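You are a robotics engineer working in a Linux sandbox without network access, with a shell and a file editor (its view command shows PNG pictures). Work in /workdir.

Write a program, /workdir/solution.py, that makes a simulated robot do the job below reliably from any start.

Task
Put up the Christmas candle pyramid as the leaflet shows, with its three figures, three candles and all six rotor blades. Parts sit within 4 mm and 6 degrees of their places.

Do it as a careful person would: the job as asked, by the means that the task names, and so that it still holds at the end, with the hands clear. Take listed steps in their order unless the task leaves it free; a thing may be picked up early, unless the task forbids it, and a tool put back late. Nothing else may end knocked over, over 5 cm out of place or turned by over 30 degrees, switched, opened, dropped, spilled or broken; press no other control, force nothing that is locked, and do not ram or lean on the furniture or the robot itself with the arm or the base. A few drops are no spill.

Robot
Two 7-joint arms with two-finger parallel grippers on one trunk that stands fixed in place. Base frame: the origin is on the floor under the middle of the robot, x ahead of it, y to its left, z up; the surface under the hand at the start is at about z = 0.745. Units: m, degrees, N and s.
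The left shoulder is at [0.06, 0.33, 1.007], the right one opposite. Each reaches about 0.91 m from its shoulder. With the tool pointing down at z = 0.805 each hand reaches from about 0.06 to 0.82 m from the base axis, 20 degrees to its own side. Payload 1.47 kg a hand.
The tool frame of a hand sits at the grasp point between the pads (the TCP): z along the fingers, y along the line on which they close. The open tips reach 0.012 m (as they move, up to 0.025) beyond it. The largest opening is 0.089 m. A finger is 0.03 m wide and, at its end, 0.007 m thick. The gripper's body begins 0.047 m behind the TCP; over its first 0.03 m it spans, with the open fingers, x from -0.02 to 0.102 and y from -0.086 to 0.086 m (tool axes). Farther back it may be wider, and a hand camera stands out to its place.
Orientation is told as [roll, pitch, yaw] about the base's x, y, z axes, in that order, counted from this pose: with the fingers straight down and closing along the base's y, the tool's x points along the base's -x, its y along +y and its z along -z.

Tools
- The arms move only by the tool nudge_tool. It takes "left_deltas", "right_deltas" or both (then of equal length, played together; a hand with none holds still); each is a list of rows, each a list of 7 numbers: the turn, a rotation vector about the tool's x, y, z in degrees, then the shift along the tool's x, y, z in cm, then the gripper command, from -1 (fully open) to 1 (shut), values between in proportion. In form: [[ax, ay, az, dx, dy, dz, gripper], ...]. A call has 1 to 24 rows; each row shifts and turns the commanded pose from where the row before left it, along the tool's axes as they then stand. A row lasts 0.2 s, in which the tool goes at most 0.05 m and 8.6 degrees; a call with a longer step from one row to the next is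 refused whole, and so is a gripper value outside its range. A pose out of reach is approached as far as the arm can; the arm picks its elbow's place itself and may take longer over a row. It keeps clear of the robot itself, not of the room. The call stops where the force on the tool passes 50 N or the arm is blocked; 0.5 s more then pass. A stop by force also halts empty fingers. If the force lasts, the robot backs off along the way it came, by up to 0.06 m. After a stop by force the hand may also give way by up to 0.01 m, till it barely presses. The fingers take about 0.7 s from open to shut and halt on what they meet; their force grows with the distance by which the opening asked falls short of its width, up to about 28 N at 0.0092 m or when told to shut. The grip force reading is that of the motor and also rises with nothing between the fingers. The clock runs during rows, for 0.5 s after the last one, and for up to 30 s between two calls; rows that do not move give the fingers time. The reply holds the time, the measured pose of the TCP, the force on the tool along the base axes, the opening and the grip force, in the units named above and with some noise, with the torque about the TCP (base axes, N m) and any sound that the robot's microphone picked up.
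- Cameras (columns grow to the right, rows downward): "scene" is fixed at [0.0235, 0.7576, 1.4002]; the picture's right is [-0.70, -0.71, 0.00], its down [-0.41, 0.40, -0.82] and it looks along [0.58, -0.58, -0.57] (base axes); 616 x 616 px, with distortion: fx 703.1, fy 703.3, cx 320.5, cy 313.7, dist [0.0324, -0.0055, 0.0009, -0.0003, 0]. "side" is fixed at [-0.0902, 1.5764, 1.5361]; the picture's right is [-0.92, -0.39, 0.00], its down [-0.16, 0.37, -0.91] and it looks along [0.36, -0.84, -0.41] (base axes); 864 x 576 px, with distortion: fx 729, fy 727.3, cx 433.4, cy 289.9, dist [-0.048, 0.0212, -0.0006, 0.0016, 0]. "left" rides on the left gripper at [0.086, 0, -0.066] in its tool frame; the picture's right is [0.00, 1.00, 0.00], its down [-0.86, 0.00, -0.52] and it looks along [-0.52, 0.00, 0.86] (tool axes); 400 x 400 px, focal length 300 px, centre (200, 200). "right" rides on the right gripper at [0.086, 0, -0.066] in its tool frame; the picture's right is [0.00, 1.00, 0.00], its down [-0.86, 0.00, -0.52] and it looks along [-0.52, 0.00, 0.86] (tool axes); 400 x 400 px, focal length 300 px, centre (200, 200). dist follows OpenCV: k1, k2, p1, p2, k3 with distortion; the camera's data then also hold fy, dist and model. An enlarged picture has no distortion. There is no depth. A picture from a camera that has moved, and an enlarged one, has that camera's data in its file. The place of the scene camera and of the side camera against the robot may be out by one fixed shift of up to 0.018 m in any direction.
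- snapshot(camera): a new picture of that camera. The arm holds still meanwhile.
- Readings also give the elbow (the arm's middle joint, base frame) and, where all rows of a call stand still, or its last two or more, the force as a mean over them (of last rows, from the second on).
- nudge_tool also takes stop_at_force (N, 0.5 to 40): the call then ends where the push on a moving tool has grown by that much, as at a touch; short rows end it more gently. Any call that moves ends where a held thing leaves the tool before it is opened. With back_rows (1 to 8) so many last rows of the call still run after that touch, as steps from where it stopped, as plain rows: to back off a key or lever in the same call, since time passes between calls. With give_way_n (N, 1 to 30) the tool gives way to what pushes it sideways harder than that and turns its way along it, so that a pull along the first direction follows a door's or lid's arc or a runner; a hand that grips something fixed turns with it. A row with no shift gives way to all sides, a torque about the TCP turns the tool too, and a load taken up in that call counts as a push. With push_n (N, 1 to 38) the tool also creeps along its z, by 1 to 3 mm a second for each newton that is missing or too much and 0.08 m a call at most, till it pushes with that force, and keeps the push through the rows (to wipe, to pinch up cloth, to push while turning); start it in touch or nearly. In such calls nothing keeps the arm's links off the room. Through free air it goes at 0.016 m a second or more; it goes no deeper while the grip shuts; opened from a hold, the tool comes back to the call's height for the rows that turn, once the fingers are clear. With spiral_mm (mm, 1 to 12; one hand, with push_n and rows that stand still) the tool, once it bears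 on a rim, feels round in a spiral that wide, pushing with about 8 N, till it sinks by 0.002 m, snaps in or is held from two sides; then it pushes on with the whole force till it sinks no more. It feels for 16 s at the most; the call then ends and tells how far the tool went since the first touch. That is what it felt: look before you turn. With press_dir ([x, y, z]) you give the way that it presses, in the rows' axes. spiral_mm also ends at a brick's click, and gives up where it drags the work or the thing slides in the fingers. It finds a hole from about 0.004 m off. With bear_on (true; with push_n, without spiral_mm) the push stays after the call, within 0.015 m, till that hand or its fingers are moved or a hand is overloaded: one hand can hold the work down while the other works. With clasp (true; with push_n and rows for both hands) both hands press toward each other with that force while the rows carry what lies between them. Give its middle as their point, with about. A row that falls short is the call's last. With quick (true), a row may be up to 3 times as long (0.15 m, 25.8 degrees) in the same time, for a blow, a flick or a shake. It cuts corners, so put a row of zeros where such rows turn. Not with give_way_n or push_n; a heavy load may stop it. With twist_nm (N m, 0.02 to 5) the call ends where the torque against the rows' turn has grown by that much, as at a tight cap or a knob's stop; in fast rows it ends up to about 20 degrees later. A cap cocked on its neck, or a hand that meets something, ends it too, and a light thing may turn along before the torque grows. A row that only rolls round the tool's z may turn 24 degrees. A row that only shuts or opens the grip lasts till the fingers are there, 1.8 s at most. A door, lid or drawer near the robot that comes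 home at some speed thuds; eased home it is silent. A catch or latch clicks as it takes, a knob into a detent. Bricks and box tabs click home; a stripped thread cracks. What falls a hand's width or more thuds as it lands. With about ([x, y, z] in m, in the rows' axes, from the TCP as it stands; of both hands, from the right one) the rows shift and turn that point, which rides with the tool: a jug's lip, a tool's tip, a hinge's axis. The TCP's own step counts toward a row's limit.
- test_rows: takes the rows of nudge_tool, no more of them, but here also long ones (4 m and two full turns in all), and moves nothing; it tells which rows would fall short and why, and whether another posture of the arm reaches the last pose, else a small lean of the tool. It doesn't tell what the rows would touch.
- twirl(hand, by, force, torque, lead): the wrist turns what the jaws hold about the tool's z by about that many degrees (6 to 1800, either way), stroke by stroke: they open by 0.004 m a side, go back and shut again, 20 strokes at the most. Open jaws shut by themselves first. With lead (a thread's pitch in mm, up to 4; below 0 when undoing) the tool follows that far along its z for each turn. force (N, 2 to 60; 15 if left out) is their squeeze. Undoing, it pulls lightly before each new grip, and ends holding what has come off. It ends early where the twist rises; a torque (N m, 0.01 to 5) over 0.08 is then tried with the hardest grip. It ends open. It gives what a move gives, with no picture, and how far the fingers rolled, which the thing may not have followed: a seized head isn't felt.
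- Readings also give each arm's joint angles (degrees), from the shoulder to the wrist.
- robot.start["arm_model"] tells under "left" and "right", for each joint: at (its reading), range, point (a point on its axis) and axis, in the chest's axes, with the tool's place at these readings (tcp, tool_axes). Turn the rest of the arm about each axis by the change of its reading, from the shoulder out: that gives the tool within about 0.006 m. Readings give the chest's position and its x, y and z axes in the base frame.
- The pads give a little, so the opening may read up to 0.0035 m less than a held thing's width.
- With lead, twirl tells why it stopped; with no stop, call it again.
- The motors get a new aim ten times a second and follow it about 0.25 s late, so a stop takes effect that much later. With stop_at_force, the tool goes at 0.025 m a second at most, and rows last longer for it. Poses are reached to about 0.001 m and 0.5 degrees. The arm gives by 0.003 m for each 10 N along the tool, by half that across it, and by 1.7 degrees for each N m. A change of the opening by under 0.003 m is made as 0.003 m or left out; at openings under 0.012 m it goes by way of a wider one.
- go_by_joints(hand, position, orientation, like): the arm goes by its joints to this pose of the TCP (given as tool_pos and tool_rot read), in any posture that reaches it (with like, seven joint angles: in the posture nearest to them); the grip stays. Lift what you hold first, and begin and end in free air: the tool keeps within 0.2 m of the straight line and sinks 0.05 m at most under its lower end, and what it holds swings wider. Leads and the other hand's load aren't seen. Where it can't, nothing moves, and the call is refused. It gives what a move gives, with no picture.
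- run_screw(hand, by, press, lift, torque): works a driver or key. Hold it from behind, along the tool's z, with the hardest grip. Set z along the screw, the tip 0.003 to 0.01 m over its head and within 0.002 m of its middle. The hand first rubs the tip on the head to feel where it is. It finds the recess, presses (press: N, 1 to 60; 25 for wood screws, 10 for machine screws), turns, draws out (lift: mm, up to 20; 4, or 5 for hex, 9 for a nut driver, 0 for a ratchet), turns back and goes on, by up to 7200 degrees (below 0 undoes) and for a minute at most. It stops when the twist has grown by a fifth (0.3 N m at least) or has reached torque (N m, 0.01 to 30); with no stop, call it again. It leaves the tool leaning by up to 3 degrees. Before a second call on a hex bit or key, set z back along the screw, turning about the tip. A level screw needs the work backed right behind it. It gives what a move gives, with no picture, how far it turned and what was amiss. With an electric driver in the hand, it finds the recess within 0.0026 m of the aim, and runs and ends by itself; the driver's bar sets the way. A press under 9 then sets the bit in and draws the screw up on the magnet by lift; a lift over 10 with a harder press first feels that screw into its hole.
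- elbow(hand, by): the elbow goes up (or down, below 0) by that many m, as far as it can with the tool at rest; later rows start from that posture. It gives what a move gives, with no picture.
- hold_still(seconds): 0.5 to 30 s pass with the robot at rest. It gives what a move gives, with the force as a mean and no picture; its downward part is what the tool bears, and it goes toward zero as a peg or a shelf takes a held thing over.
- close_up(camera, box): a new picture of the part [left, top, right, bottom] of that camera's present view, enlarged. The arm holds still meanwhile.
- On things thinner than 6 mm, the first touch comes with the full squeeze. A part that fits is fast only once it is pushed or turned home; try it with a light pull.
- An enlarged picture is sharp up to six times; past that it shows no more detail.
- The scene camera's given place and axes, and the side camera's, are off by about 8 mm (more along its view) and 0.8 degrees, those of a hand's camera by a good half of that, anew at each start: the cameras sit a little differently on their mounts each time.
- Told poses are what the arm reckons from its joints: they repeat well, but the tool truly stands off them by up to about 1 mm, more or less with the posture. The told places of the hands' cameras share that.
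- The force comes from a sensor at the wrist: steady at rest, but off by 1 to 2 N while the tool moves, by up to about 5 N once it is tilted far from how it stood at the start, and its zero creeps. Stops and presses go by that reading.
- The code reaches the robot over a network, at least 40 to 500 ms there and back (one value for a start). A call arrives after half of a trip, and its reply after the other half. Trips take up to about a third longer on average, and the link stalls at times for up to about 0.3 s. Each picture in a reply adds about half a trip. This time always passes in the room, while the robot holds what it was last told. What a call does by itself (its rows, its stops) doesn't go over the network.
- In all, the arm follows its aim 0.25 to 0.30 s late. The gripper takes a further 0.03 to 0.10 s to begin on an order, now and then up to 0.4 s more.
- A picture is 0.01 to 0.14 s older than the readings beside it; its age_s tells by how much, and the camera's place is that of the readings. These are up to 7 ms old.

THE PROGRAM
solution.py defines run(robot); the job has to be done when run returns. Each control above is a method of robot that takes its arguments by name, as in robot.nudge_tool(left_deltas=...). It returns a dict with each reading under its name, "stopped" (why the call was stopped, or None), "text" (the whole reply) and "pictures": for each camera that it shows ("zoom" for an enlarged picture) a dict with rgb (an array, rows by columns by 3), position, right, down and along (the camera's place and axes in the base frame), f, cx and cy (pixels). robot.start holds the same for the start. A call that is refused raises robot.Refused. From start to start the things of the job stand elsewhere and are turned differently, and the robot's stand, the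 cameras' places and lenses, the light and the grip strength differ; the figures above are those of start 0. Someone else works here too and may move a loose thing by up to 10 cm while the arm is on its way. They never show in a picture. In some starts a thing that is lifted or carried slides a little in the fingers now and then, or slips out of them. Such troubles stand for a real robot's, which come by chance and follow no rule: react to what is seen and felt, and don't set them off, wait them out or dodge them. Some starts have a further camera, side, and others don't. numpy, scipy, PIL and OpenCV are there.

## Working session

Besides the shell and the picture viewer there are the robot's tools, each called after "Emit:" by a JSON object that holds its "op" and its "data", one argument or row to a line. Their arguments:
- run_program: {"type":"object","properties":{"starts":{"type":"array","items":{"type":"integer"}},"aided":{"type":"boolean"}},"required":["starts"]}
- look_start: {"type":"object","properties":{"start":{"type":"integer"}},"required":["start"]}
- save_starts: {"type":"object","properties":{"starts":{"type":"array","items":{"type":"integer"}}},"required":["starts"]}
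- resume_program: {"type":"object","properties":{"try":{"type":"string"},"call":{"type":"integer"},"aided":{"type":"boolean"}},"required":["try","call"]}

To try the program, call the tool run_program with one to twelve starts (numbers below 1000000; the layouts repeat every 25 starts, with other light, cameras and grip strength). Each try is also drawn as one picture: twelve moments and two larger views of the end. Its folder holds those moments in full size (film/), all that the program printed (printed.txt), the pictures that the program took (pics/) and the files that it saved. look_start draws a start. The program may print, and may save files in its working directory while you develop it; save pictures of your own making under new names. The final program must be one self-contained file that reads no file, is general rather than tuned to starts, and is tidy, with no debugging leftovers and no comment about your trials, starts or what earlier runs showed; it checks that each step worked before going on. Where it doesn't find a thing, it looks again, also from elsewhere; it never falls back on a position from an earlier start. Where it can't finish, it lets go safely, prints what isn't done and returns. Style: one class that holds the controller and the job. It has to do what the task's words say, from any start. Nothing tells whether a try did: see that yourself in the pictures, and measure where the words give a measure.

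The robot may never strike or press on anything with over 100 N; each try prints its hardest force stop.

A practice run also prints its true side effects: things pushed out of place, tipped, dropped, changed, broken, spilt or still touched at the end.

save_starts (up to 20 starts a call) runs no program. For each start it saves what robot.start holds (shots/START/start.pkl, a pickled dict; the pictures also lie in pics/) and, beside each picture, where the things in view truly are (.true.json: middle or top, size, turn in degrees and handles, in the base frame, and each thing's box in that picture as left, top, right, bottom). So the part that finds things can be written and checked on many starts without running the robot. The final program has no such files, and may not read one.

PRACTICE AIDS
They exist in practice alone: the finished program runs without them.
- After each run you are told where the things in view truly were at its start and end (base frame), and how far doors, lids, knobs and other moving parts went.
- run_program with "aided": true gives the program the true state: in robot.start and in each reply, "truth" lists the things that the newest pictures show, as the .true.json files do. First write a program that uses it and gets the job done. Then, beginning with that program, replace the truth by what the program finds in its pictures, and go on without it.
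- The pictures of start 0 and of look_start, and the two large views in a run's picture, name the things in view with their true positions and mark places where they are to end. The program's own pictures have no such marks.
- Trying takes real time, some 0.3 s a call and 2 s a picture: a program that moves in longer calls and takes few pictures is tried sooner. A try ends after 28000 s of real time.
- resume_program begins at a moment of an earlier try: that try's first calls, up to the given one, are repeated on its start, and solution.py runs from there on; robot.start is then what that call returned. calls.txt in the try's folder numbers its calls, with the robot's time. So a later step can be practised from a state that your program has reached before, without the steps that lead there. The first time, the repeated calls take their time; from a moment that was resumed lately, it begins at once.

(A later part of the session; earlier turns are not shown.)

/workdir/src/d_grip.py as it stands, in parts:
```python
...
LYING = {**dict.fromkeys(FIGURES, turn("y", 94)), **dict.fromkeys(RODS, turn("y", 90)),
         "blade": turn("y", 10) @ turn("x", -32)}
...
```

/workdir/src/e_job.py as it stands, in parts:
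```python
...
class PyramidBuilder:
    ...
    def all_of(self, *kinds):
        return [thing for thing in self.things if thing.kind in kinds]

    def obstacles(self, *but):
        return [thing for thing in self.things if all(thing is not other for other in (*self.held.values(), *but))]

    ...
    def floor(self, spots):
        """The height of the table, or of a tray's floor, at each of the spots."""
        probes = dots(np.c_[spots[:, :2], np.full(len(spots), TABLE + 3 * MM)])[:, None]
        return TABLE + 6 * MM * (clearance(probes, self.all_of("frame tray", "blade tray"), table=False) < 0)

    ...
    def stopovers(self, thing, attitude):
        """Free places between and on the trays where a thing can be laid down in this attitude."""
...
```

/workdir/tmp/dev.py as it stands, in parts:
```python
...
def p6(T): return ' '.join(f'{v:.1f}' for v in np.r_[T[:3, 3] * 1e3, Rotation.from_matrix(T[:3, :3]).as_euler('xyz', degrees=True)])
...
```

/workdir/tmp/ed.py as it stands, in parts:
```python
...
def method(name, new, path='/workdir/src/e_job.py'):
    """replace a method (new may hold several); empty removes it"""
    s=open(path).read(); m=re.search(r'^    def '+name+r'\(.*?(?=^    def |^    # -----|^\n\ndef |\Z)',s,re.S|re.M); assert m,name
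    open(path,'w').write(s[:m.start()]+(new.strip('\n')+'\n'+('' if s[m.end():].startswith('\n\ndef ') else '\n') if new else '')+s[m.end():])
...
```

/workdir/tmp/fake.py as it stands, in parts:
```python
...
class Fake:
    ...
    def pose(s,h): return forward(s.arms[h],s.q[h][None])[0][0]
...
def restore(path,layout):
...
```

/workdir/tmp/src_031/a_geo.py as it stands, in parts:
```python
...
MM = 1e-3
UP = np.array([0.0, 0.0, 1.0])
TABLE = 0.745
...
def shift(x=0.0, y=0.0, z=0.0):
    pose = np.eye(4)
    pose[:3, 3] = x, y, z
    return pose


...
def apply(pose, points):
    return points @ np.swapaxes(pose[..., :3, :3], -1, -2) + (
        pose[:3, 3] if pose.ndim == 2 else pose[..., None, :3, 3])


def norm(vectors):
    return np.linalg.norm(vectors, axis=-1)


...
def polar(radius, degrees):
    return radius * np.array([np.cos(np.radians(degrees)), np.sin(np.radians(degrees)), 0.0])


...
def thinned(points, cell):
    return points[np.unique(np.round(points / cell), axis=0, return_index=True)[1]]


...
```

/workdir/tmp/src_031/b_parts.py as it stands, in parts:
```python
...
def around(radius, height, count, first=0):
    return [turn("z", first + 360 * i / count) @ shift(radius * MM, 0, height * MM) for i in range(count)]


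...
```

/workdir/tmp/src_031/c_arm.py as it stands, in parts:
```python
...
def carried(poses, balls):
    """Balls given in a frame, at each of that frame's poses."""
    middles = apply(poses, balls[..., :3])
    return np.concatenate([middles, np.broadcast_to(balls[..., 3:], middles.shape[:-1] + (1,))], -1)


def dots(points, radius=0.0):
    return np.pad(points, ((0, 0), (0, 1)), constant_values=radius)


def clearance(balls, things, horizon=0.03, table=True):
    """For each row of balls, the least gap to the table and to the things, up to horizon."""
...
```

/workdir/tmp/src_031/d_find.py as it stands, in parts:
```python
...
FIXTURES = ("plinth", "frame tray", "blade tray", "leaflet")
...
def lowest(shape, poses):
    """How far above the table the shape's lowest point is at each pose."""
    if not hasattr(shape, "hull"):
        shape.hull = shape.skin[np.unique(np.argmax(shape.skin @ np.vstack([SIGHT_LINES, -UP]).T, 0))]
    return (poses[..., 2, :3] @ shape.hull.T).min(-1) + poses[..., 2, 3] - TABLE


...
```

```bash
cd /workdir && cat tmp/t7.py; echo ------; cat tmp/t8.py; echo -----; cat tmp/fake.py; echo ----; cat tmp/ed.py; echo ---; cat tmp/dev.py; cat src/b_parts.py; ls runs/031_start67 | head -80
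```

```text
exec(open('/workdir/tmp/fake.py').read())
print(len(GRIPS['blade']))
for ck in (630,821,851,886,918,952,984,1008):
    r,b=restore(f'runs/031_start67/ck{ck}.pkl',67)
    t=max([x for x in b.all_of('blade') if not x.parent],key=lambda x:x.pose[0,3]+x.pose[1,3]); hub=b.all_of('hub')[0]; t.slack=SLACK
    t0=time.time(); a=b.best_spin(hub,t); t1=time.time()
    b.relocate(hub,spun(hub.pose[:3,3],a)@hub.pose)
    p=b.plan(t)
    print(ck,p6(t.pose).round(),'spin',a,f'{t1-t0:.0f}s {time.time()-t1:.0f}s',p and (p.hand,round(p.cost,1),round(p.width*1e3),desc(t.pose@p.grip),None if p.stop is None else p6(p.stop).round()))
------
exec(open('/workdir/tmp/fake.py').read())
G=GRIPS['blade']
def roll(g): return round(np.degrees(np.arctan2(g.pose[2,1],g.pose[1,1])))
r,b=restore(f'runs/031_start67/ck1008.pkl',67)
t=[x for x in b.all_of('blade') if not x.parent][0]; print(t.moves,t.failures)
for x in b.all_of(*FIXTURES): print(x.kind,p6(x.pose).round())
st=b.chart(t,t.pose,LIFT)
for side in (0,1):
    for i in np.flatnonzero(np.isfinite(st.costs[side,:,0])):
        b.examine(t,st,side,i)
ok=np.isfinite(st.costs[...,0]); print([(HANDS[s],roll(G[i]),desc(st.tools[i,0])) for s,i in zip(*np.nonzero(ok))])
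for s in b.stop_charts(t,LYING['blade']):
    f=np.isfinite(s.costs[...,0]); print(p6(s.pose).round()[[0,1,2,5]],f.sum(1),(f&ok).sum(1),end=' | ')
print()
r,b=restore(f'runs/031_start67/ck821.pkl',67)
t=[x for x in b.all_of('blade') if not x.parent][0]
ch=b.chart(t,t.pose,LIFT)
for i,g in enumerate(G):
    T=ch.tools[i,0]
    if T[2,2]>-0.2: continue
    op=g.width+2*t.slack; balls=carried(T,whole_hand(op))
    gap=clearance(balls,b.obstacles(t))*1e3; q,s=solve(b.arms['right'],T)
    if roll(g) in (45,30) and (np.isfinite(s[0]) or gap>1): print(i,roll(g),desc(T),'z',round(T[2,3]*1e3),'gap',round(gap,1),'strain',s.round(1),'wrist',norm(T[:3,3]-0.247*T[:3,2]-b.arms['right'].points[0]).round(3))
-----
exec(open('/workdir/tmp/o.py').read())
def desc(T): return f'az{heading(T[:3, 2]):.0f} ln{angle_between(T[:3, 2], -UP):.0f}{"" if T[2, 0] > -.05 else "L"}'
class Fake:
    class Refused(Exception): pass
    def __init__(s,layout):
        s.start=pickle.load(open(f'/workdir/shots/{layout%25}/start.pkl','rb')); s.arms={h:arm_chain(s.start,h) for h in HANDS}
        s.q={h:np.radians(s.start[h+'_joint angles']) for h in HANDS}; s.gap=dict.fromkeys(HANDS,WIDEST); s.n=0; s.talk=False; s.width=None; s.hops=[]
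    def pose(s,h): return forward(s.arms[h],s.q[h][None])[0][0]
    def reply(s,stopped=None):
        s.n+=1; d={'stopped':stopped}
        for h in HANDS:
            T=s.pose(h); d|={h+'_tool_pos':T[:3,3],h+'_tool_rot':Rotation.from_matrix((T@TOOL_DOWN)[:3,:3]).as_euler('xyz',degrees=True),h+'_joint angles':np.degrees(s.q[h]),h+'_finger_gap':s.gap[h],h+'_ft_force':[0,0,0]}
        return d
    def nudge_tool(s,**k):
        h=[h for h in HANDS if h+'_deltas' in k][0]; T=s.pose(h); rows=np.array(k[h+'_deltas'])
        for r in rows: T=T@screw(np.r_[r[3:6]/100,np.radians(r[:3])])
        s.gap[h]=(1-rows[-1,6])/2*WIDEST if rows[-1,6]<1 else s.width
        if np.abs(rows[:,:6]).max()>0:
            arm=s.arms[h]; wide=Record(**{**arm.__dict__,'low':arm.low-0.09,'high':arm.high+0.09}); q,c=solve(wide,T,s.q[h])
            if np.isinf(c[0]): print('   SHORT',h,p6(T).round(),np.degrees(s.q[h]).round()); return s.reply('short')
            s.q[h]=q[0]
        return s.reply()
    def go_by_joints(s,hand,position,orientation,like):
        s.hops.append((hand,s.q[hand],np.radians(like),s.q[HANDS[hand=='left']]))
        if s.talk: print('  hop',s.n+1,hand,np.degrees(s.q[hand]).round(),'->',np.round(like),(np.array(position)*1e3).round())
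        s.q[hand]=np.radians(like); return s.reply()
def restore(path,layout):
    d=pickle.load(open(path,'rb')); r=Fake(layout); b=PyramidBuilder(r); r.n=d.pop('calls'); b.__dict__.update(d)
    b.things=[Record(shape=SHAPES[t['kind']],**t) for t in d['things']]
    for t in b.things: t.slack=getattr(t,'slack',SLACK); t.spins=getattr(t,'spins',0); t.presses=getattr(t,'presses',0); t.parent=None if t.parent is None else b.things[t.parent]
    b.held={h:None if i is None else b.things[i] for h,i in d['held'].items()}
    for h in HANDS:
        r.q[h]=solve(b.arms[h],b.aim[h])[0][0]; r.gap[h]=b.held[h].width if b.held[h] else b.opening[h]
    r.n-=1; b.state=r.reply(); return r,b
----
import re
def sub(path, old, new):
    s=open(path).read(); assert s.count(old)==1,(old[:80],s.count(old)); open(path,'w').write(s.replace(old,new))
def method(name, new, path='/workdir/src/e_job.py'):
    """replace a method (new may hold several); empty removes it"""
    s=open(path).read(); m=re.search(r'^    def '+name+r'\(.*?(?=^    def |^    # -----|^\n\ndef |\Z)',s,re.S|re.M); assert m,name
    open(path,'w').write(s[:m.start()]+(new.strip('\n')+'\n'+('' if s[m.end():].startswith('\n\ndef ') else '\n') if new else '')+s[m.end():])
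J='/workdir/src/e_job.py'
---


# ======================================================== development only
import pickle, time, traceback, base64, zlib
TRACE = open('trace.txt', 'w'); PICS = []; FITS = []; T0 = time.time(); CALLS = [0]; B = [None]; TRUTH = {}
def p6(T): return ' '.join(f'{v:.1f}' for v in np.r_[T[:3, 3] * 1e3, Rotation.from_matrix(T[:3, :3]).as_euler('xyz', degrees=True)])
def log(*a): print(f'[{CALLS[0]} {time.time() - T0:.0f}s c{time.process_time():.0f}]', *a, file=TRACE, flush=True)
class Proxy:
    def __init__(s, r): s.r = r; s.start = r.start; s.Refused = r.Refused
    def __getattr__(s, n):
        def call(**k):
            CALLS[0] += 1
            try: out = getattr(s.r, n)(**k)
            except s.Refused as e: CALLS[0] -= 1; log('   REFUSED', n, str(e)[:300], {a: np.round(v, 3).tolist() for a, v in k.items() if a in ('position', 'orientation', 'like')}); raise
            if out.get('stopped'): log('   stop', n, str(out['stopped'])[:70], [out[h + '_ft_force'] for h in HANDS if h + '_deltas' in k or k.get('hand') == h])
            if 'truth' in out and out['pictures']: TRUTH[CALLS[0]] = out['truth']
            heard = [l for l in out['text'].split('\n') if any(w in l for w in ('heard', 'sound', 'thud', 'click', 'crack'))]
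            if heard: log('   SOUND', heard)
            return out
        return call
NAMES = {id(s): k for k, s in SHAPES.items()}; NAMES[id(FINGER)] = 'finger'
_fit = fit; QUIET = [0]
def fit(sights, pose, spread, frame=None, others=(), search=True):
    out, sup = _fit(sights, pose, spread, frame, others, search)
    if sights and not QUIET[0] and hasattr(sights[0][0], 'n') and (NAMES[id(sights[0][1])] != 'finger' or len(sights) == 2):
        d = out @ inverse(pose); m = apply(pose @ sights[0][2], sights[0][1].middle)
        log(f'  fit#{len(FITS)}', NAMES[id(sights[0][1])], 'p', sorted({v.n for v, _, _ in sights}), f'sup {sup:.2f} by', ((apply(d, m) - m) * 1e3).round(1), Rotation.from_matrix(d[:3, :3]).as_rotvec(degrees=True).round(1), '->', p6(out))
        FITS.append(dict(sights=[(v.n, NAMES[id(s)], o) for v, s, o in sights], start=pose, pose=out, spread=spread, frame=frame, others=[(NAMES[id(s)], p) for s, p in others if id(s) in NAMES], poses={v.n: v.pose for v, _, _ in sights}))
    return out, sup
def brief(ts): return [(t.kind[:7], round(float(t.merit), 2), *(t.pose[:3, 3] * 1e3).round().astype(int).tolist(), round(tilt(t.pose))) for t in ts]
def quiet(f, tell):
    def g(*a):
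        QUIET[0] += 1
        try: out = f(*a)
        finally: QUIET[0] -= 1
        if not QUIET[0]: tell(out, *a)
        return out
    return g
detect = quiet(detect, lambda o, kind, views, *a: log('  detect', kind, [v.n for v in views][::max(1, len(views) - 1)], [b[1:] for b in brief(o[:a[2] + 1])]))
in_racks = quiet(in_racks, lambda o, *a: log('  racks', brief(o)))
appraise = quiet(appraise, lambda o, *a: log('  appraise', brief([o])))
def wrap(name, before=None, after=None):
    if not hasattr(PyramidBuilder, name): return
    old = getattr(PyramidBuilder, name)
    def new(s, *a, **k):
        if before: before(s, *a, **k)
        try: out = old(s, *a, **k)
        except Setback as e:
            if not hasattr(e, 'told'): e.told = 1; log('SETBACK in', name, ':', e)
            raise
        if after: after(s, out, *a, **k)
        return out
    setattr(PyramidBuilder, name, new)
def keep(s, v, hand, *a):
    v.n = len(PICS); PICS.append(dict(jpg=cv2.imencode('.png', v.rgb)[1], pose=v.pose, f=v.f, centre=v.centre, tool=v.tool, gap=v.gap, hand=hand, call=CALLS[0], load=(s.held[hand].kind, s.held[hand].in_hand.copy()) if s.held[hand] else None))
wrap('picture', after=keep)
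wrap('calibrate', after=lambda s, o, h: log('calibrate', h, round(o[1], 2), p6(o[0])))
def desc(T): return f'az{heading(T[:3, 2]):.0f} lean{angle_between(T[:3, 2], -UP):.0f}{"" if T[2, 0] > -.05 else " camlow"}'
wrap('take', before=lambda s, p: log('TAKE', p.thing.kind, p6(p.thing.pose), p.hand, f'cost {p.cost:.1f} w{p.width * 1e3:.0f} s{p.thing.slack * 1e3:.0f}', desc(p.thing.pose @ p.grip), '' if p.stop is None else 'STOP ' + p6(p.stop)), after=lambda s, o, p: log('  lifted gap', s.gap(p.hand), 'F', s.force(p.hand)))
def off(s, h, g): return p6(inverse(g) @ s.load_pose(h))
wrap('insert', before=lambda s, h, g: log('  insert', desc(s.tool(h)), 'seat', p6(g), 'from', off(s, h, g), 'F', s.force(h)), after=lambda s, o, h, g: log('  inserted', o, off(s, h, g), 'F', s.force(h)))
wrap('spin', before=lambda s, p, a: log('SPIN', a, p.hand, f'cost {p.cost:.1f}', desc(p.thing.pose @ p.grip)), after=lambda s, o, p, a: log('  spun', p6(p.thing.pose)))
wrap('lift', after=lambda s, o, h, idle: log('  dF', (s.force(h) - idle).round(1)))
wrap('let_go', before=lambda s, h, t, w: log('  letgo gap', s.gap(h), 'F', s.force(h)))
wrap('check_grip', after=lambda s, o, v: o or log('  SLID?'))
wrap('measure_grip', before=lambda s, vs: setattr(s.held[vs[0].side], 'was', s.held[vs[0].side].gripped), after=lambda s, o, vs: log('  MEASURED', len(vs), p6(inverse(s.held[vs[0].side].was) @ s.held[vs[0].side].gripped)))
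_slide = PyramidBuilder.slide; PECKS = []
def slide(s, h, way, step=10 * MM, touch=None):
    o = _slide(s, h, way, step, touch)
    if touch in (3.5, 7) and s.held[h] and GOAL: PECKS.append((inverse(GOAL[0]) @ s.load_pose(h))[:3, 3].dot(1e3 * np.eye(3)).round(1).tolist())
    return o
PyramidBuilder.slide = slide; GOAL = []
wrap('insert', before=lambda s, h, g: (GOAL.insert(0, g), PECKS.clear()), after=lambda s, o, h, g: log('  pecks', PECKS))
wrap('wriggle', before=lambda s, h: log('WRIGGLE', s.force(h)))
wrap('put_down', before=lambda s, h: log('PUTDOWN', s.held[h].kind))
wrap('verify', after=lambda s, o, h, t, *a: log('  VERIFIED', t.kind, t.parent is not None))
wrap('enter', after=lambda s, o, t, v: any(t is x for x in s.things) and log('  ENTER', brief([t]), 'seated' if t.parent else ''))
wrap('check_rotor', before=lambda s: log('CHECK ROTOR'), after=lambda s, o: log('  rotor', p6(s.all_of('hub')[0].pose), [p6(inverse(s.all_of('hub')[0].pose @ t.seat) @ t.pose) for t in s.all_of('blade') if t.parent]))
wrap('check_assembly', before=lambda s: log('CHECK ASSEMBLY'))
wrap('plan_shove', after=lambda s, p, t: log('SHOVE', t.kind, p6(t.pose), p and (p.hand, round(p.cost, 1), p6(p.tool), desc(p.tool), (p.push * 1e3).round())))
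wrap('press_home', before=lambda s, p: log('PRESS', p.thing.kind))
wrap('search', before=lambda s: log('SEARCH', s.missing(), len(s.clues)))
wrap('lose', before=lambda s, t: log('LOSE', t.kind))
wrap('look_again', before=lambda s, t: log('LOOK AGAIN', t.kind))
for n in ('place', 'move', 'swing', 'nudge', 'outlook', 'fetch', 'check_load'): wrap(n)
def state_of(b):
    ix = {id(t): i for i, t in enumerate(b.things)}
    d = {k: v for k, v in b.__dict__.items() if k not in ('robot', 'state', 'things', 'held', 'busy_with', 'phantoms') and not callable(v)}
    d['things'] = [{**{k: v for k, v in t.__dict__.items() if k != 'shape'}, 'parent': ix.get(id(t.parent))} for t in b.things]
    d['held'] = {h: ix.get(id(t)) for h, t in b.held.items()}; d['calls'] = CALLS[0]
    return d
def checkpoint(b, tag=''):
    pickle.dump(state_of(b), open(f'ck{CALLS[0]}.pkl', 'wb')); dump(b) if len(PICS) > getattr(dump, 'n', 0) + 25 else None
def dump(b):
    dump.n = len(PICS); pickle.dump(dict(pics=PICS, fits=FITS, state=state_of(b), truth=TRUTH), open('log.pkl', 'wb'))
def restore(robot, d):
    b = PyramidBuilder.__new__(PyramidBuilder)
    CALLS[0] = d.pop('calls'); b.__dict__.update(d); b.robot = robot; b.state = robot.start; b.busy_with = None; b.finished = False; b.phantoms = []; b.final_checks = 0; b.shaken = d.get('shaken', False)
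    b.things = [Record(shape=SHAPES[t['kind']], **t) for t in d['things']]
    for t in b.things: t.slack = getattr(t, 'slack', SLACK); t.spins = getattr(t, 'spins', 0); t.presses = getattr(t, 'presses', 0); t.parent = None if t.parent is None else b.things[t.parent]
    b.held = {h: None if i is None else b.things[i] for h, i in d['held'].items()}
    return b
STEPS = [0]; SETBACKS = []
class Enough(Exception): pass
def before_step(s):
    checkpoint(s); STEPS[0] += 1
    if len(SETBACKS) >= MOST_SETBACKS or time.time() - T0 > MOST_TIME or DONE(s): raise Enough()
wrap('advance', before=before_step)
wrap('recover', before=lambda s: SETBACKS.append(1))
MOST_SETBACKS = 16; MOST_TIME = 6500; DONE = lambda s: False
def run(robot):
    robot = Proxy(robot)
    b = B[0] = restore(robot, pickle.loads(zlib.decompress(base64.b64decode(RESUME)))) if RESUME else PyramidBuilder(robot)
    if RESUME: b.get_ready = lambda: None
    try: main(b)
    except Enough: log('ENOUGH'); print('dev stop')
    except BaseException: log(traceback.format_exc()); print(traceback.format_exc()[-300:])
    finally: dump(b); log('end')


# ---------------------------------------------------------------- the kit (mm; z is up as each part ends)

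def turned(outline, colour, pose=np.eye(4), spacing=MM):
    """A turned solid from the (radius, height) corners of its outside."""
    return lathe([(0, outline[0][1]), *outline, (0, outline[-1][1])], colour, pose, spacing)


def around(radius, height, count, first=0):
    return [turn("z", first + 360 * i / count) @ shift(radius * MM, 0, height * MM) for i in range(count)]


def tray(racks):
    rims = [(-135, -131, -130, 130), (131, 135, -130, 130), (-135, 135, -130, -126), (-135, 135, 126, 130)]
    return body([prism(box(-134, 134, -129, 129), 0, 6, "blue", spacing=3 * MM),
                 *[prism(box(*rim), 5, 9.5, "pale", spacing=2 * MM) for rim in rims],
                 *[prism(box(*rack[:4]), 5, rack[4], "pale", spacing=2 * MM) for rack in racks]])


FIGURE_FOOT = turned([(2.2, 0), (3, 0.8), (3, 8), (9, 8.01), (9, 11)], "pale")
SHAPES = {
    "plinth": body(
        [turned([(94.9, 0), (94.9, 16)], "dark", spacing=2 * MM),
         turned([(11, 15), (11, 18), (4, 18.01), (4, 25.8), (2.8, 27)], "brass", spacing=0.6 * MM),
         *[turned([(15, 15), (15, 18), (9.6, 18.01), (9.6, 31), (8.4, 31), (7.3, 29.8), (7.3, 18)], "brass", place,
                  0.6 * MM) for place in around(77, 0, 3)]],
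        [turned([(4.2, 4), (4.2, 15.1), (5.1, 16), (5.11, 17)], "", place, 0.6 * MM)
         for place in around(66, 0, 3, 60)]),
    "turntable": body(
        [turned([(48, 0), (48, 11), (11, 11.01), (11, 34), (6.4, 34), (5.2, 32.8), (5.2, 14)], "pale")],
        [turned([(3.25, 2), (3.25, 10.2), (4.1, 11), (4.11, 12)], "", place, 0.5 * MM) for place in around(32, 0, 3)]),
    "fir": body([FIGURE_FOOT, turned([(3.6, 10), (3.6, 16.1), (13.45, 16.11), (7, 28.8), (12, 28.81), (7, 41.5),
                                      (9.15, 41.51), (0.8, 60)], "green")]),
    "snowman": body([FIGURE_FOOT,
                     turned([(6, 10.8), (10, 13), (11.95, 16.3), (11.95, 25.8), (10.4, 28.8), (6.5, 31.3), (6.5, 34),
                             (9, 36.4), (9, 43), (7.3, 45.8), (5, 47)], "white"),
                     turned([(6.8, 31.2), (8.4, 32.5), (6.8, 33.9)], "red"),
                     turned([(9.45, 46.7), (9.45, 48.2), (5.9, 48.21), (6.45, 58)], "black")]),
    "candle": body([turned([(6.2, 0), (7, 0.8), (7, 51.8), (4, 54.8)], "red"),
                    turned([(0.7, 54), (0.7, 60.5)], "white")]),
    "pillar": body([turned([(3.1, 0), (4, 0.9), (4, 10), (7, 10.01), (7, 23), (5, 25.8), (7, 29.5), (5.4, 33.5),
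                            (6.6, 51), (7, 72), (5.4, 94), (7, 98), (5, 101.7), (7, 104.5), (7, 117), (4, 117.01),
                            (4, 126.1), (3.1, 127)], "pale")]),
    "shaft": body([turned([(4, 0), (5, 1), (5, 111.5), (4.3, 112.2)], "dark"),
                   turned([(2.5, 111), (2.5, 122.2), (1.3, 123.4)], "steel", spacing=0.5 * MM)]),
    "yoke": body([turned([(15, 0), (15, 8)], "dark"),
                  *[turned([(11, 0), (11, 8)], "dark", end) for end in around(66, 0, 3)],
                  *[prism(box(9, 61, -7.8, 7.8), 0, 8, "dark", arm) for arm in around(0, 0, 3)]],
                 [turned([(radius - 0.9, -1), (radius, 0), (radius, 8), (radius - 0.9, 9)], "", place, 0.6 * MM)
                  for radius, place in [(5.9, np.eye(4))] + [(4.5, end) for end in around(66, 0, 3)]]),
    "hub": body([turned([(28, 0), (28, 14), (6, 14.01), (4.9, 26), (7.9, 30), (7.9, 37), (2, 47)], "red")],
                [prism(box(-4.2, 4.2, -2.75, 2.75), -14, 0, "", slot, 0.5 * MM) for slot in around(18, 14, 6)]),
    "blade": body([prism(rounded([(24, -10.1), (96, -23.1), (96, 23.1), (24, 10.1)], [3, 12.2, 12.2, 3]), -1.05, 1.05,
                         "pale", shift(0, 0, 5.2 * MM) @ turn("x", 32)),
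                   prism(box(-4.5, 29.5, -4.4, 4.4), 0, 10.3, "pale", spacing=0.5 * MM),
                   prism(box(-3.95, 3.95, -2.4, 2.4), -11, 0.5, "pale", spacing=0.5 * MM)]),
    "frame tray": tray([(85, 115.5, -116, 116, 18)]),
    "blade tray": tray([(-117.6, -89.7, -120, 120, 15.5), (-49.6, 114.4, 96.2, 121.8, 20),
                        (-49.6, 114.4, -26.3, -1.3, 20)]),
    "leaflet": body([prism(box(0, 2, -210.5, 210.5), 0, 313, "white", shift(0, 0, 3 * MM) @ turn("y", 29.5), 3 * MM)]),
}
calls.txt
ck1000.pkl
ck1008.pkl
ck101.pkl
ck1020.pkl
ck1025.pkl
ck1037.pkl
ck1042.pkl
ck1063.pkl
ck123.pkl
ck137.pkl
ck164.pkl
ck181.pkl
ck198.pkl
ck216.pkl
ck243.pkl
ck260.pkl
ck30.pkl
ck302.pkl
ck340.pkl
ck353.pkl
ck369.pkl
ck384.pkl
ck410.pkl
ck426.pkl
ck450.pkl
ck464.pkl
ck482.pkl
ck496.pkl
ck518.pkl
ck532.pkl
ck549.pkl
ck564.pkl
ck580.pkl
ck596.pkl
ck620.pkl
ck630.pkl
ck642.pkl
ck659.pkl
ck674.pkl
ck696.pkl
ck711.pkl
ck726.pkl
ck741.pkl
ck761.pkl
ck779.pkl
ck789.pkl
ck801.pkl
ck821.pkl
ck840.pkl
ck851.pkl
ck87.pkl
ck876.pkl
ck886.pkl
ck908.pkl
ck918.pkl
ck942.pkl
ck952.pkl
ck972.pkl
ck984.pkl
film
film.png
log.pkl
pics
printed.txt
solution.py
trace.txt
```

```bash
cd /workdir && cat src/c_arm.py; sed -n 1,140p src/a_geo.py
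```

```text
# ---------------------------------------------------------------- arms and hands

TOOL_DOWN = np.diag([-1.0, 1.0, -1.0, 1.0])
WIDEST = 88.8 * MM
NARROW = 6 * MM
CAMERA = shift(0.086, 0, -0.066) @ turn("y", -31.1) @ turn("z", 90)
FINGER = body([prism(rounded(box(-14.66, 14.66, -38.3, -1), [2.83] * 4), 0.09, 2.5, "black"),
               prism(rounded(box(-16.08, 16.08, -39.73, 0), [0, 0, 3.68, 3.68]), 2, 7, "black"),
               prism(rounded(box(-8, 8, -50, -6.52), [0, 0, 7.9, 7.9]), 6, 14, "black")])
FINGER_POINTS = thinned(np.vstack([FINGER.edges[:, 0], thinned(FINGER.skin, 6 * MM)]), 3 * MM)
# Balls (x, y, z, radius in mm, tool axes) round the gripper's body, its rear box and its camera.
HAND_BALLS = MM * np.array(
    [(x, y, -54, 9) for x in (-14, 23) for y in range(-40, 41, 16)]
    + [(4, y, -72, 27) for y in (-25, 0, 25)] + [(2, y, -100, 35) for y in (-17, 17)]
    + [(0, y, -130, 38) for y in (-10, 10)] + [(0, 0, -165, 45), (0, 0, -205, 48), (0, 0, -250, 50)]
    + [(-43, y, z, 17) for y in (-7, 7) for z in (-91, -108)]
    + [(92, 0, -81, 22), (70, 0, -100, 10), (52, 0, -112, 12)])


def tip_depth(gap):
    """How far the fingertips reach beyond the TCP at this opening."""
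    return np.sqrt(0.055 ** 2 - (gap / 2 - 0.009) ** 2) - 0.0299


def finger_poses(gap):
    return [turn("z", side) @ shift(0, -gap / 2, tip_depth(gap)) @ turn("x", 90) for side in (0, 180)]


def hand_balls(gap):
    """Balls round the hand without its fingers."""
    root = np.array([0, gap / 2 + 0.011, tip_depth(gap) - 0.045, 0.011])
    knuckle = np.array([0, 0.049 + 0.43 * gap * (1.15 - 2.2 * gap), -0.044 - 3.0 * gap ** 2, 0.009])
    links = np.linspace(root, knuckle, 4)
    return np.vstack([HAND_BALLS, links, links * [1, -1, 1, 1]])


def hand_bodies(tool, gap):
    """The fingers and the rest of a hand, as (shape, pose) bodies that hide things."""
    balls = hand_balls(gap)
    rest = Record(distance=lambda p: np.min(norm(p[:, None] - balls[:, :3]) - balls[:, 3], 1),
                  middle=-0.15 * UP, radius=0.16)
    return [(FINGER, tool @ pose) for pose in finger_poses(gap)] + [(rest, tool)]


def whole_hand(gap):
    """Dots on the fingers, and balls with a margin round the rest of the hand."""
    return np.vstack([dots(apply(pose, FINGER_POINTS)) for pose in finger_poses(gap)]
                     + [hand_balls(gap) + [0, 0, 0, 2 * MM]])


def hand_sketch(gap):
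    """A few dots on the fingertips and a few balls on the body: the parts that mostly are in the way."""
    corners = MM * np.array([(x, y, z) for x, y in ((-15, -1.1), (0, 0), (15, -1.1)) for z in (0.1, 7)])
    balls = hand_balls(gap) + [0, 0, 0, 2 * MM]
    return np.vstack([dots(apply(pose, corners)) for pose in finger_poses(gap)]
                     + [balls[balls[:, 3] > 16 * MM], balls[-8::4], balls[-5::4]])


def leaning(azimuth, pitch):
    """The tool pointing down and, by pitch, toward azimuth, which is also the camera's side."""
    return turn("z", azimuth) @ turn("y", -pitch) @ turn("x", 180)


def arm_chain(start, hand):
    model = start["arm_model"][hand]
    chest, tool = shift(*start["chest position"]), shift(*model["tcp"])
    chest[:3, :3], tool[:3, :3] = np.transpose(start["chest axes"]), np.transpose(model["tool_axes"])
    limits = np.radians(model["range"]) + np.radians([6, -6])
    limits[1, 0], limits[3] = np.radians(-60), np.radians([38, 165])
    return Record(rest=np.radians(model["at"]), low=limits[:, 0], high=limits[:, 1], tool=chest @ tool,
                  points=apply(chest, np.array(model["point"])), axes=unit(np.array(model["axis"])) @ chest[:3, :3].T)


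def forward(arm, joints):
    """Tool poses, and the joints' places and axes, for rows of joint angles."""
    frame = np.tile(np.eye(4), (len(joints), 1, 1))
    places, axes = [], []
    for point, axis, angles in zip(arm.points, arm.axes, (joints - arm.rest).T[..., None, None]):
        places.append(frame[:, :3, :3] @ point + frame[:, :3, 3])
        axes.append(frame[:, :3, :3] @ axis)
        cross = np.cross(np.eye(3), axis)
        rotation = np.eye(3) + np.sin(angles) * cross + (1 - np.cos(angles)) * cross @ cross
        frame[:, :3, :3] = frame[:, :3, :3] @ rotation
        frame[:, :3, 3] = places[-1] - frame[:, :3, :3] @ point
    return frame @ arm.tool, np.stack(places, 1), np.stack(axes, 1)


def first_guess(arm, poses):
    """Elbow-up joint angles that point the arm at the poses and turn the hand their way."""
    joints = np.tile(np.radians([0, 15, 0, 105, 0, 50, 0]), (len(poses), 1))
    wrists = poses[:, :3, 3] - 0.25 * poses[:, :3, 2]
    joints[:, 0] = np.radians(heading(wrists - arm.points[0])) * arm.axes[0, 2]
    tools, _, axes = forward(arm, joints)
    change = np.swapaxes(tools[:, :3, :3], 1, 2) @ poses[:, :3, :3]
    twist = np.arctan2(change[:, 1, 0] - change[:, 0, 1], change[:, 0, 0] + change[:, 1, 1])
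    joints[:, 6] = twist * np.sum(axes[:, 6] * tools[:, :3, 2], 1)
    return joints


def solve(arm, poses, seeds=None):
    """Joint angles for the poses, and how awkward each posture is (infinite where none is found)."""
    poses = np.reshape(poses, (-1, 4, 4))
    joints = first_guess(arm, poses) if seeds is None else np.array(np.broadcast_to(seeds, (len(poses), 7)))
    strain, freedom = np.full(len(poses), np.inf), np.array([1, 1, 0.35, 1, 1, 1, 1])
    live = np.flatnonzero(norm(poses[:, :3, 3] - 0.247 * poses[:, :3, 2] - arm.points[0]) < 0.72)
    for damping in np.geomspace(3e-3, 1e-5, 24):
        if not len(live):
            break
        tools, places, axes = forward(arm, joints[live])
        twist = Rotation.from_matrix(poses[live, :3, :3] @ np.swapaxes(tools[:, :3, :3], 1, 2)).as_rotvec()
        error = np.hstack([poses[live, :3, 3] - tools[:, :3, 3], 0.25 * twist])
        slopes = np.dstack([np.cross(axes, tools[:, None, :3, 3] - places), 0.25 * axes]) * freedom[:, None]
        square = np.swapaxes(slopes, 1, 2) @ slopes
        there = norm(error) < 0.3 * MM
        room = np.minimum(joints[live] - arm.low, arm.high - joints[live])[there]
        strain[live[there]] = (np.sum(np.exp(-room / 0.15), 1) + 0.25 * np.sum(joints[live[there]][:, [2, 4]] ** 2, 1)
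                               + 0.01 / np.sqrt(np.linalg.eigvalsh(square[there])[:, 0] + 1e-6))
        step = (slopes @ np.linalg.solve(square + damping * np.eye(6), error[..., None]))[~there, :, 0] * freedom
        live = live[~there]
        step *= 0.5 / np.maximum(np.abs(step).max(1, keepdims=True), 0.5)
        joints[live] = np.clip(joints[live] + step, arm.low, arm.high)
    return joints, strain


def link_balls(arm, joints):
    """Balls round the forearm and upper arm, for rows of joint angles."""
    _, places, axes = forward(arm, joints)
    shoulder, elbow, wrist = places[:, 0], places[:, 3], places[:, 4]
    back = axes[:, 4] * np.sign(np.sum(axes[:, 4] * (elbow - wrist), 1))[:, None]
    middles = [wrist + back * gone for gone in np.linspace(0, 0.3, 6)]
    middles += [elbow + (shoulder - elbow) * share for share in (0, 0.25, 0.5)]
    return np.pad(np.stack(middles, 1), ((0, 0), (0, 0), (0, 1)), constant_values=0.065)


def carried(poses, balls):
    """Balls given in a frame, at each of that frame's poses."""
    middles = apply(poses, balls[..., :3])
    return np.concatenate([middles, np.broadcast_to(balls[..., 3:], middles.shape[:-1] + (1,))], -1)


def dots(points, radius=0.0):
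    return np.pad(points, ((0, 0), (0, 1)), constant_values=radius)


def clearance(balls, things, horizon=0.03, table=True):
    """For each row of balls, the least gap to the table and to the things, up to horizon."""
    gaps = np.minimum(balls[..., 2] - balls[..., 3] - (TABLE if table else -np.inf), horizon)
    low = (balls[..., :3] - balls[..., 3:]).reshape(-1, 3).min(0, initial=np.inf)
    high = (balls[..., :3] + balls[..., 3:]).reshape(-1, 3).max(0, initial=-np.inf)
    for thing in things:
        middle, extent = apply(thing.pose, thing.shape.middle), np.abs(thing.pose[:3, :3]) @ thing.shape.half + horizon
        if np.any((middle + extent < low) | (middle - extent > high)):
            continue
        near = norm(balls[..., :3] - middle) - balls[..., 3] - thing.shape.radius < gaps
        local = apply(inverse(thing.pose), balls[near][:, :3])
        rough = norm(np.maximum(np.abs(local - thing.shape.middle) - thing.shape.half, 0)) - balls[near][:, 3]
        close = rough < gaps[near]
        rough[close] = thing.shape.distance(local[close]) - balls[near][close, 3]
        gaps[near] = np.minimum(gaps[near], rough)
    return gaps.min(-1)


def mount_error(sights):
    """The displacement of the fingers as a hand camera sees them, and how well it is confirmed."""
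    error, _ = max((fit(sights, shift(0, 0, depth * MM), (3, 3, 5, 0.5, 0.5, 0.5), CAMERA)
                    for depth in (0, -6, 6, -12, 12)), key=lambda result: result[1])
    error, _ = fit(sights, error, (2, 2, 3, 0.7, 0.7, 0.7), CAMERA)
    return fit(sights, error, (2, 2, 3, 1, 1, 1), CAMERA, search=False)
"""Puts up the candle pyramid in the leaflet's order, guided by the two hand cameras."""
from contextlib import suppress
from itertools import product
from types import SimpleNamespace as Record

import cv2
import numpy as np
from scipy.spatial.transform import Rotation

MM = 1e-3
UP = np.array([0.0, 0.0, 1.0])
TABLE = 0.745
HANDS = ("left", "right")


# ---------------------------------------------------------------- poses (4 x 4 matrices)

def shift(x=0.0, y=0.0, z=0.0):
    pose = np.eye(4)
    pose[:3, 3] = x, y, z
    return pose


def turn(axis, degrees):
    pose = np.eye(4)
    pose[:3, :3] = Rotation.from_rotvec(np.radians(degrees) * np.eye(3)["xyz".index(axis)]).as_matrix()
    return pose


def screw(step):
    """The pose made of a shift (first three numbers) and a rotation vector (last three)."""
    pose = shift(*step[:3])
    pose[:3, :3] = Rotation.from_rotvec(step[3:]).as_matrix()
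    return pose


def spun(point, degrees):
    """A turn about the upright through a point."""
    return shift(*point) @ turn("z", degrees) @ shift(*-point)


def inverse(pose):
    return np.linalg.inv(pose)


def apply(pose, points):
    return points @ np.swapaxes(pose[..., :3, :3], -1, -2) + (
        pose[:3, 3] if pose.ndim == 2 else pose[..., None, :3, 3])


def norm(vectors):
    return np.linalg.norm(vectors, axis=-1)


def unit(vectors):
    return vectors / np.maximum(norm(vectors), 1e-12)[..., None]


def angle_between(a, b):
    return np.degrees(np.arccos(np.clip(np.sum(unit(a) * unit(b), -1), -1, 1)))


def heading(vector):
    return np.degrees(np.arctan2(vector[..., 1], vector[..., 0]))


def polar(radius, degrees):
    return radius * np.array([np.cos(np.radians(degrees)), np.sin(np.radians(degrees)), 0.0])


# ---------------------------------------------------------------- solids (given in mm)

def distance_field(outline):
    """Signed distance to a plane polygon, as a function of two coordinate arrays."""
    cell = max(0.06 * MM, float(np.ptp(outline, axis=0).max()) / 700)
    low = outline.min(0) - 12 * MM
    size = np.ceil((outline.max(0) + 12 * MM - low) / cell).astype(int)
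    inside = np.zeros(size[::-1], np.uint8)
    cv2.fillPoly(inside, [np.round((outline - low) / cell * 16).astype(np.int32)], 1, shift=4)
    field = np.float16(cell * (cv2.distanceTransform(1 - inside, cv2.DIST_L2, 5)
                               - np.maximum(cv2.distanceTransform(inside, cv2.DIST_L2, 5) - 1, 0)))

    def distance(a, b):
        i, j = (a - low[0]) / cell, (b - low[1]) / cell
        near_i, near_j = np.clip(i, 0, size[0] - 1), np.clip(j, 0, size[1] - 1)
        return (field[(near_j + 0.5).astype(int), (near_i + 0.5).astype(int)]
                + cell * np.maximum(np.abs(i - near_i), np.abs(j - near_j)))
    return distance


def along(a, b, spacing):
    count = max(1, int(round(norm(b - a) / spacing)))
    return a + (b - a) * ((np.arange(count) + 0.5) / count)[:, None]


def edge_rows(points, tangent, face_a, face_b):
    """Edge samples: place, direction and the two faces' normals (zero for a sharp edge)."""
    rows = np.stack(np.broadcast_arrays(points, tangent, face_a, face_b), -2).reshape(-1, 4, 3).copy()
    rows[angle_between(rows[:, 2], rows[:, 3]) > 32, 2:] = 0
    return rows


def lathe(profile, colour, pose=np.eye(4), spacing=MM):
    """A turned solid; its profile of (radius, height) runs from the axis round the outside back to it."""
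    profile = np.array(profile, float) * MM
    field = distance_field(np.vstack([profile, profile[::-1] * [-1, 1]]))
    ways = unit(np.diff(profile, axis=0))
    normals = ways[:, ::-1] * [1, -1]

    def sweep(flat, angles):
        flat = np.reshape(flat, (-1, 1, 2))
        return np.stack(np.broadcast_arrays(flat[..., 0] * np.cos(angles), flat[..., 0] * np.sin(angles),
                                            flat[..., 1]), -1)

    def ring(radius, gap):
        return np.linspace(0, 2 * np.pi, max(8, int(2 * np.pi * radius / gap)), endpoint=False)

    edges, skin, meridians = [], [], np.radians(np.arange(0, 360, 6.0))
    for i, (a, b) in enumerate(zip(profile, profile[1:])):
        if i:
            angles = ring(a[0], spacing)
            edges.append(edge_rows(sweep(a, angles), sweep([1, 0], angles + np.pi / 2),
                                   sweep(normals[i - 1], angles), sweep(normals[i], angles)))
        if abs(normals[i, 0]) > 0.1:
            edges.append(edge_rows(sweep(along(a, b, spacing), meridians), sweep(ways[i], meridians),
                                   sweep(normals[i], meridians - np.radians(3)),
                                   sweep(normals[i], meridians + np.radians(3))))
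        skin += [sweep(p, ring(p[0], 2 * spacing))[0] for p in np.vstack([a, along(a, b, 2 * spacing)])]
    return solid(edges, skin, lambda p: field(np.hypot(p[..., 0], p[..., 1]), p[..., 2]), colour, pose)


def prism(outline, low, high, colour, pose=np.eye(4), spacing=MM):
    """A counter-clockwise outline, drawn out along z."""
    field = distance_field(np.array(outline, float) * MM)
    corners = np.pad(np.array(outline, float) * MM, ((0, 0), (0, 1)))
    low, high = low * MM, high * MM
    ways = unit(np.roll(corners, -1, 0) - corners)
    normals = np.cross(ways, UP)
    edges, skin = [], []
    for i, (a, b) in enumerate(zip(corners, np.roll(corners, -1, 0))):
```

```bash
cd /workdir && cat > tmp/t9.py <<'EOF'
exec(open('/workdir/tmp/fake.py').read())
import cv2
def plot(b,extra,name):
    im=np.full((900,1400,3),255,np.uint8)
    def px(p): return np.c_[700-p[:,1]*1100, 900-(p[:,0]-0.3)*1100].astype(int)
    for t in sorted(b.things,key=lambda t:t.pose[2,3]):
        col={'frame tray':(230,200,170),'blade tray':(230,200,170),'leaflet':(200,200,200),'plinth':(60,90,130)}.get(t.kind,(0,0,200) if not t.parent else (0,160,0))
        pts=apply(t.pose,t.shape.skin)
        for (u,v),z in zip(px(pts),pts[:,2]):
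            c=col if 'tray' not in t.kind or z<0.753 else (150,100,50)
            cv2.circle(im,(u,v),1,c,-1)
    for u,v in px(np.array(extra).reshape(-1,3)): cv2.circle(im,(u,v),4,(0,0,0),-1)
    cv2.line(im,(0,int(900-0.11*1100)),(1400,int(900-0.11*1100)),(0,0,0))
    cv2.imwrite(name,im)
if __name__=='__main__':
    r,b=restore('runs/031_start67/ck821.pkl',67)
    t=[x for x in b.all_of('blade') if not x.parent][0]
    for x in b.all_of(*FIXTURES): print(x.kind,p6(x.pose).round())
    plot(b,[p[:3,3] for p in b.stopovers(t,LYING['blade'])],'tmp/a.png')
EOF
OMP_NUM_THREADS=1 python3 tmp/t9.py
```

```text
plinth [604.  68. 745.  -0.   0.  86.]
frame tray [662. 322. 746.  -0.  -0.   2.]
blade tray [ 650. -226.  745.    0.   -0.   -0.]
leaflet [881.  39. 747.  -0.   0.  -4.]
```

View /workdir/tmp/a.png

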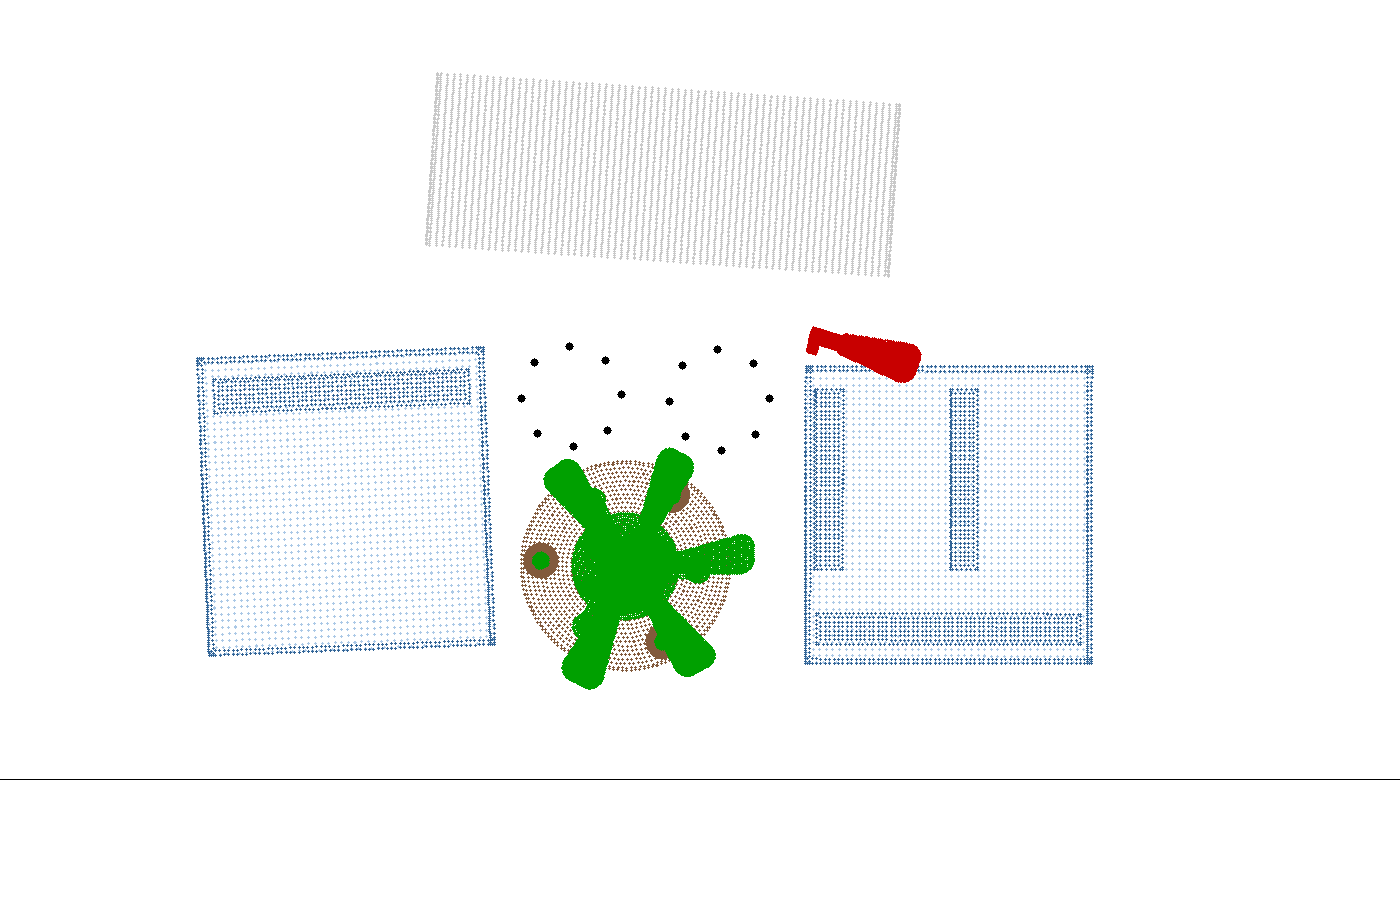

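```bash
cd /workdir && grep -n "def lowest" -A4 src/*.py; grep -n "def thinned" -A5 src/*.py; cat > tmp/e1.py <<'EOF'
exec(open('/workdir/tmp/ed.py').read())
method('stopovers','''
    def stopovers(self, thing, attitude):
        """Free places between and on the trays where a thing can be laid down in this attitude."""
        trays = self.all_of("frame tray", "blade tray")
        first, second = (apply(holder.pose, np.linspace([-0.1, 0, 0], [0.1, 0, 0], 9)) for holder in trays)
        spots = np.vstack([first + share * (second - first) for share in np.linspace(-0.15, 1.15, 33)])
        spots[:, 2] = self.floor(spots)
        resting = shift(*-attitude[:3, :3] @ thing.shape.middle - attitude[:3, 3]) @ attitude
        resting[2, 3] -= lowest(thing.shape, resting) + TABLE
        shadow = apply(resting, thing.shape.skin) * [1, 1, 0] + 3 * MM * UP
        footprint = thinned(np.vstack([shadow + polar(12 * MM, angle) for angle in range(0, 360, 60)]), 6 * MM)
        frames = np.array([shift(*spot) @ np.array(around(0, 0, 8)) for spot in spots])
        free = clearance(carried(frames, dots(footprint)), self.obstacles(thing), 2 * MM, table=False) > MM
        room = clearance(dots(spots + 0.05 * UP)[:, None], self.obstacles(thing, *trays), 0.15, table=False)
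        chosen = []
        for i in np.argsort(-room - 0.1 * free.mean(1)):
            if len(chosen) < 6 and free[i].any() and all(norm(spots[i] - spots[other]) > 0.1 for other in chosen):
                chosen.append(i)
        return list(frames[chosen][free[chosen]] @ resting)
''')
EOF
python3 tmp/e1.py && cat tmp/o.py && time OMP_NUM_THREADS=1 python3 tmp/t9.py
```

```text
src/d_find.py:202:def lowest(shape, poses):
src/d_find.py-203-    """How far above the table the shape's lowest point is at each pose."""
src/d_find.py-204-    if not hasattr(shape, "hull"):
src/d_find.py-205-        shape.hull = shape.skin[np.unique(np.argmax(shape.skin @ np.vstack([SIGHT_LINES, -UP]).T, 0))]
src/d_find.py-206-    return (poses[..., 2, :3] @ shape.hull.T).min(-1) + poses[..., 2, 3] - TABLE
src/a_geo.py:195:def thinned(points, cell):
src/a_geo.py-196-    return points[np.unique(np.round(points / cell), axis=0, return_index=True)[1]]
src/a_geo.py-197-
src/a_geo.py-198-
src/a_geo.py-199-# ---------------------------------------------------------------- pictures
src/a_geo.py-200-
import sys,pickle,json,glob,time,os
sys.path.insert(0,'/workdir/tmp')
from mont import mont
for f in sorted(glob.glob('/workdir/src/*.py')): exec(compile(open(f).read(),f,'exec'))
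def toview(d):
    if 'make_view' in globals(): return make_view(d['rgb'],d['pose'],d['f'],d['centre'],d['tool'],d['gap'])
    return Record(rgb=d['rgb'],tone=cv2.GaussianBlur(np.log(d['rgb'].astype(np.float32)+25),(0,0),0.7),pose=d['pose'],f=d['f'],centre=d['centre'],tool=d['tool'],gap=d['gap'],hand=[(FINGER,d['tool']@p) for p in finger_poses(d['gap'])])
def draw(view,items,scale=1,others=(),im=None,col=(255,255,0)):
    if im is None: im=cv2.resize(view.rgb[...,::-1],None,fx=scale,fy=scale,interpolation=cv2.INTER_CUBIC)
    for sh,pose in items:
        p,w=visible_edges(view,sh,pose,others,1500)
        for u in (project(view,p)+.5)*scale-.5: cv2.circle(im,tuple(np.round(u*8).astype(int).tolist()),4,col,-1,cv2.LINE_AA,3)
    return im
def survey(s):
    D=pickle.load(open(f'runs/014_start{s}/log.pkl','rb')); return D,[toview(d) for d in D['log'] if d['f']<310]
STARTS=[25, 26, 27, 30, 31, 33, 36, 38, 40, 43, 46, 48]
def p6(T): return np.r_[T[:3,3]*1e3,Rotation.from_matrix(T[:3,:3]).as_euler('xyz',degrees=True)].round(2)
np.set_printoptions(suppress=True,linewidth=200)
plinth [604.  68. 745.  -0.   0.  86.]
frame tray [662. 322. 746.  -0.  -0.   2.]
blade tray [ 650. -226.  745.    0.   -0.   -0.]
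leaflet [881.  39. 747.  -0.   0.  -4.]
real	0m4.860s
user	0m4.390s
sys	0m0.452s
```

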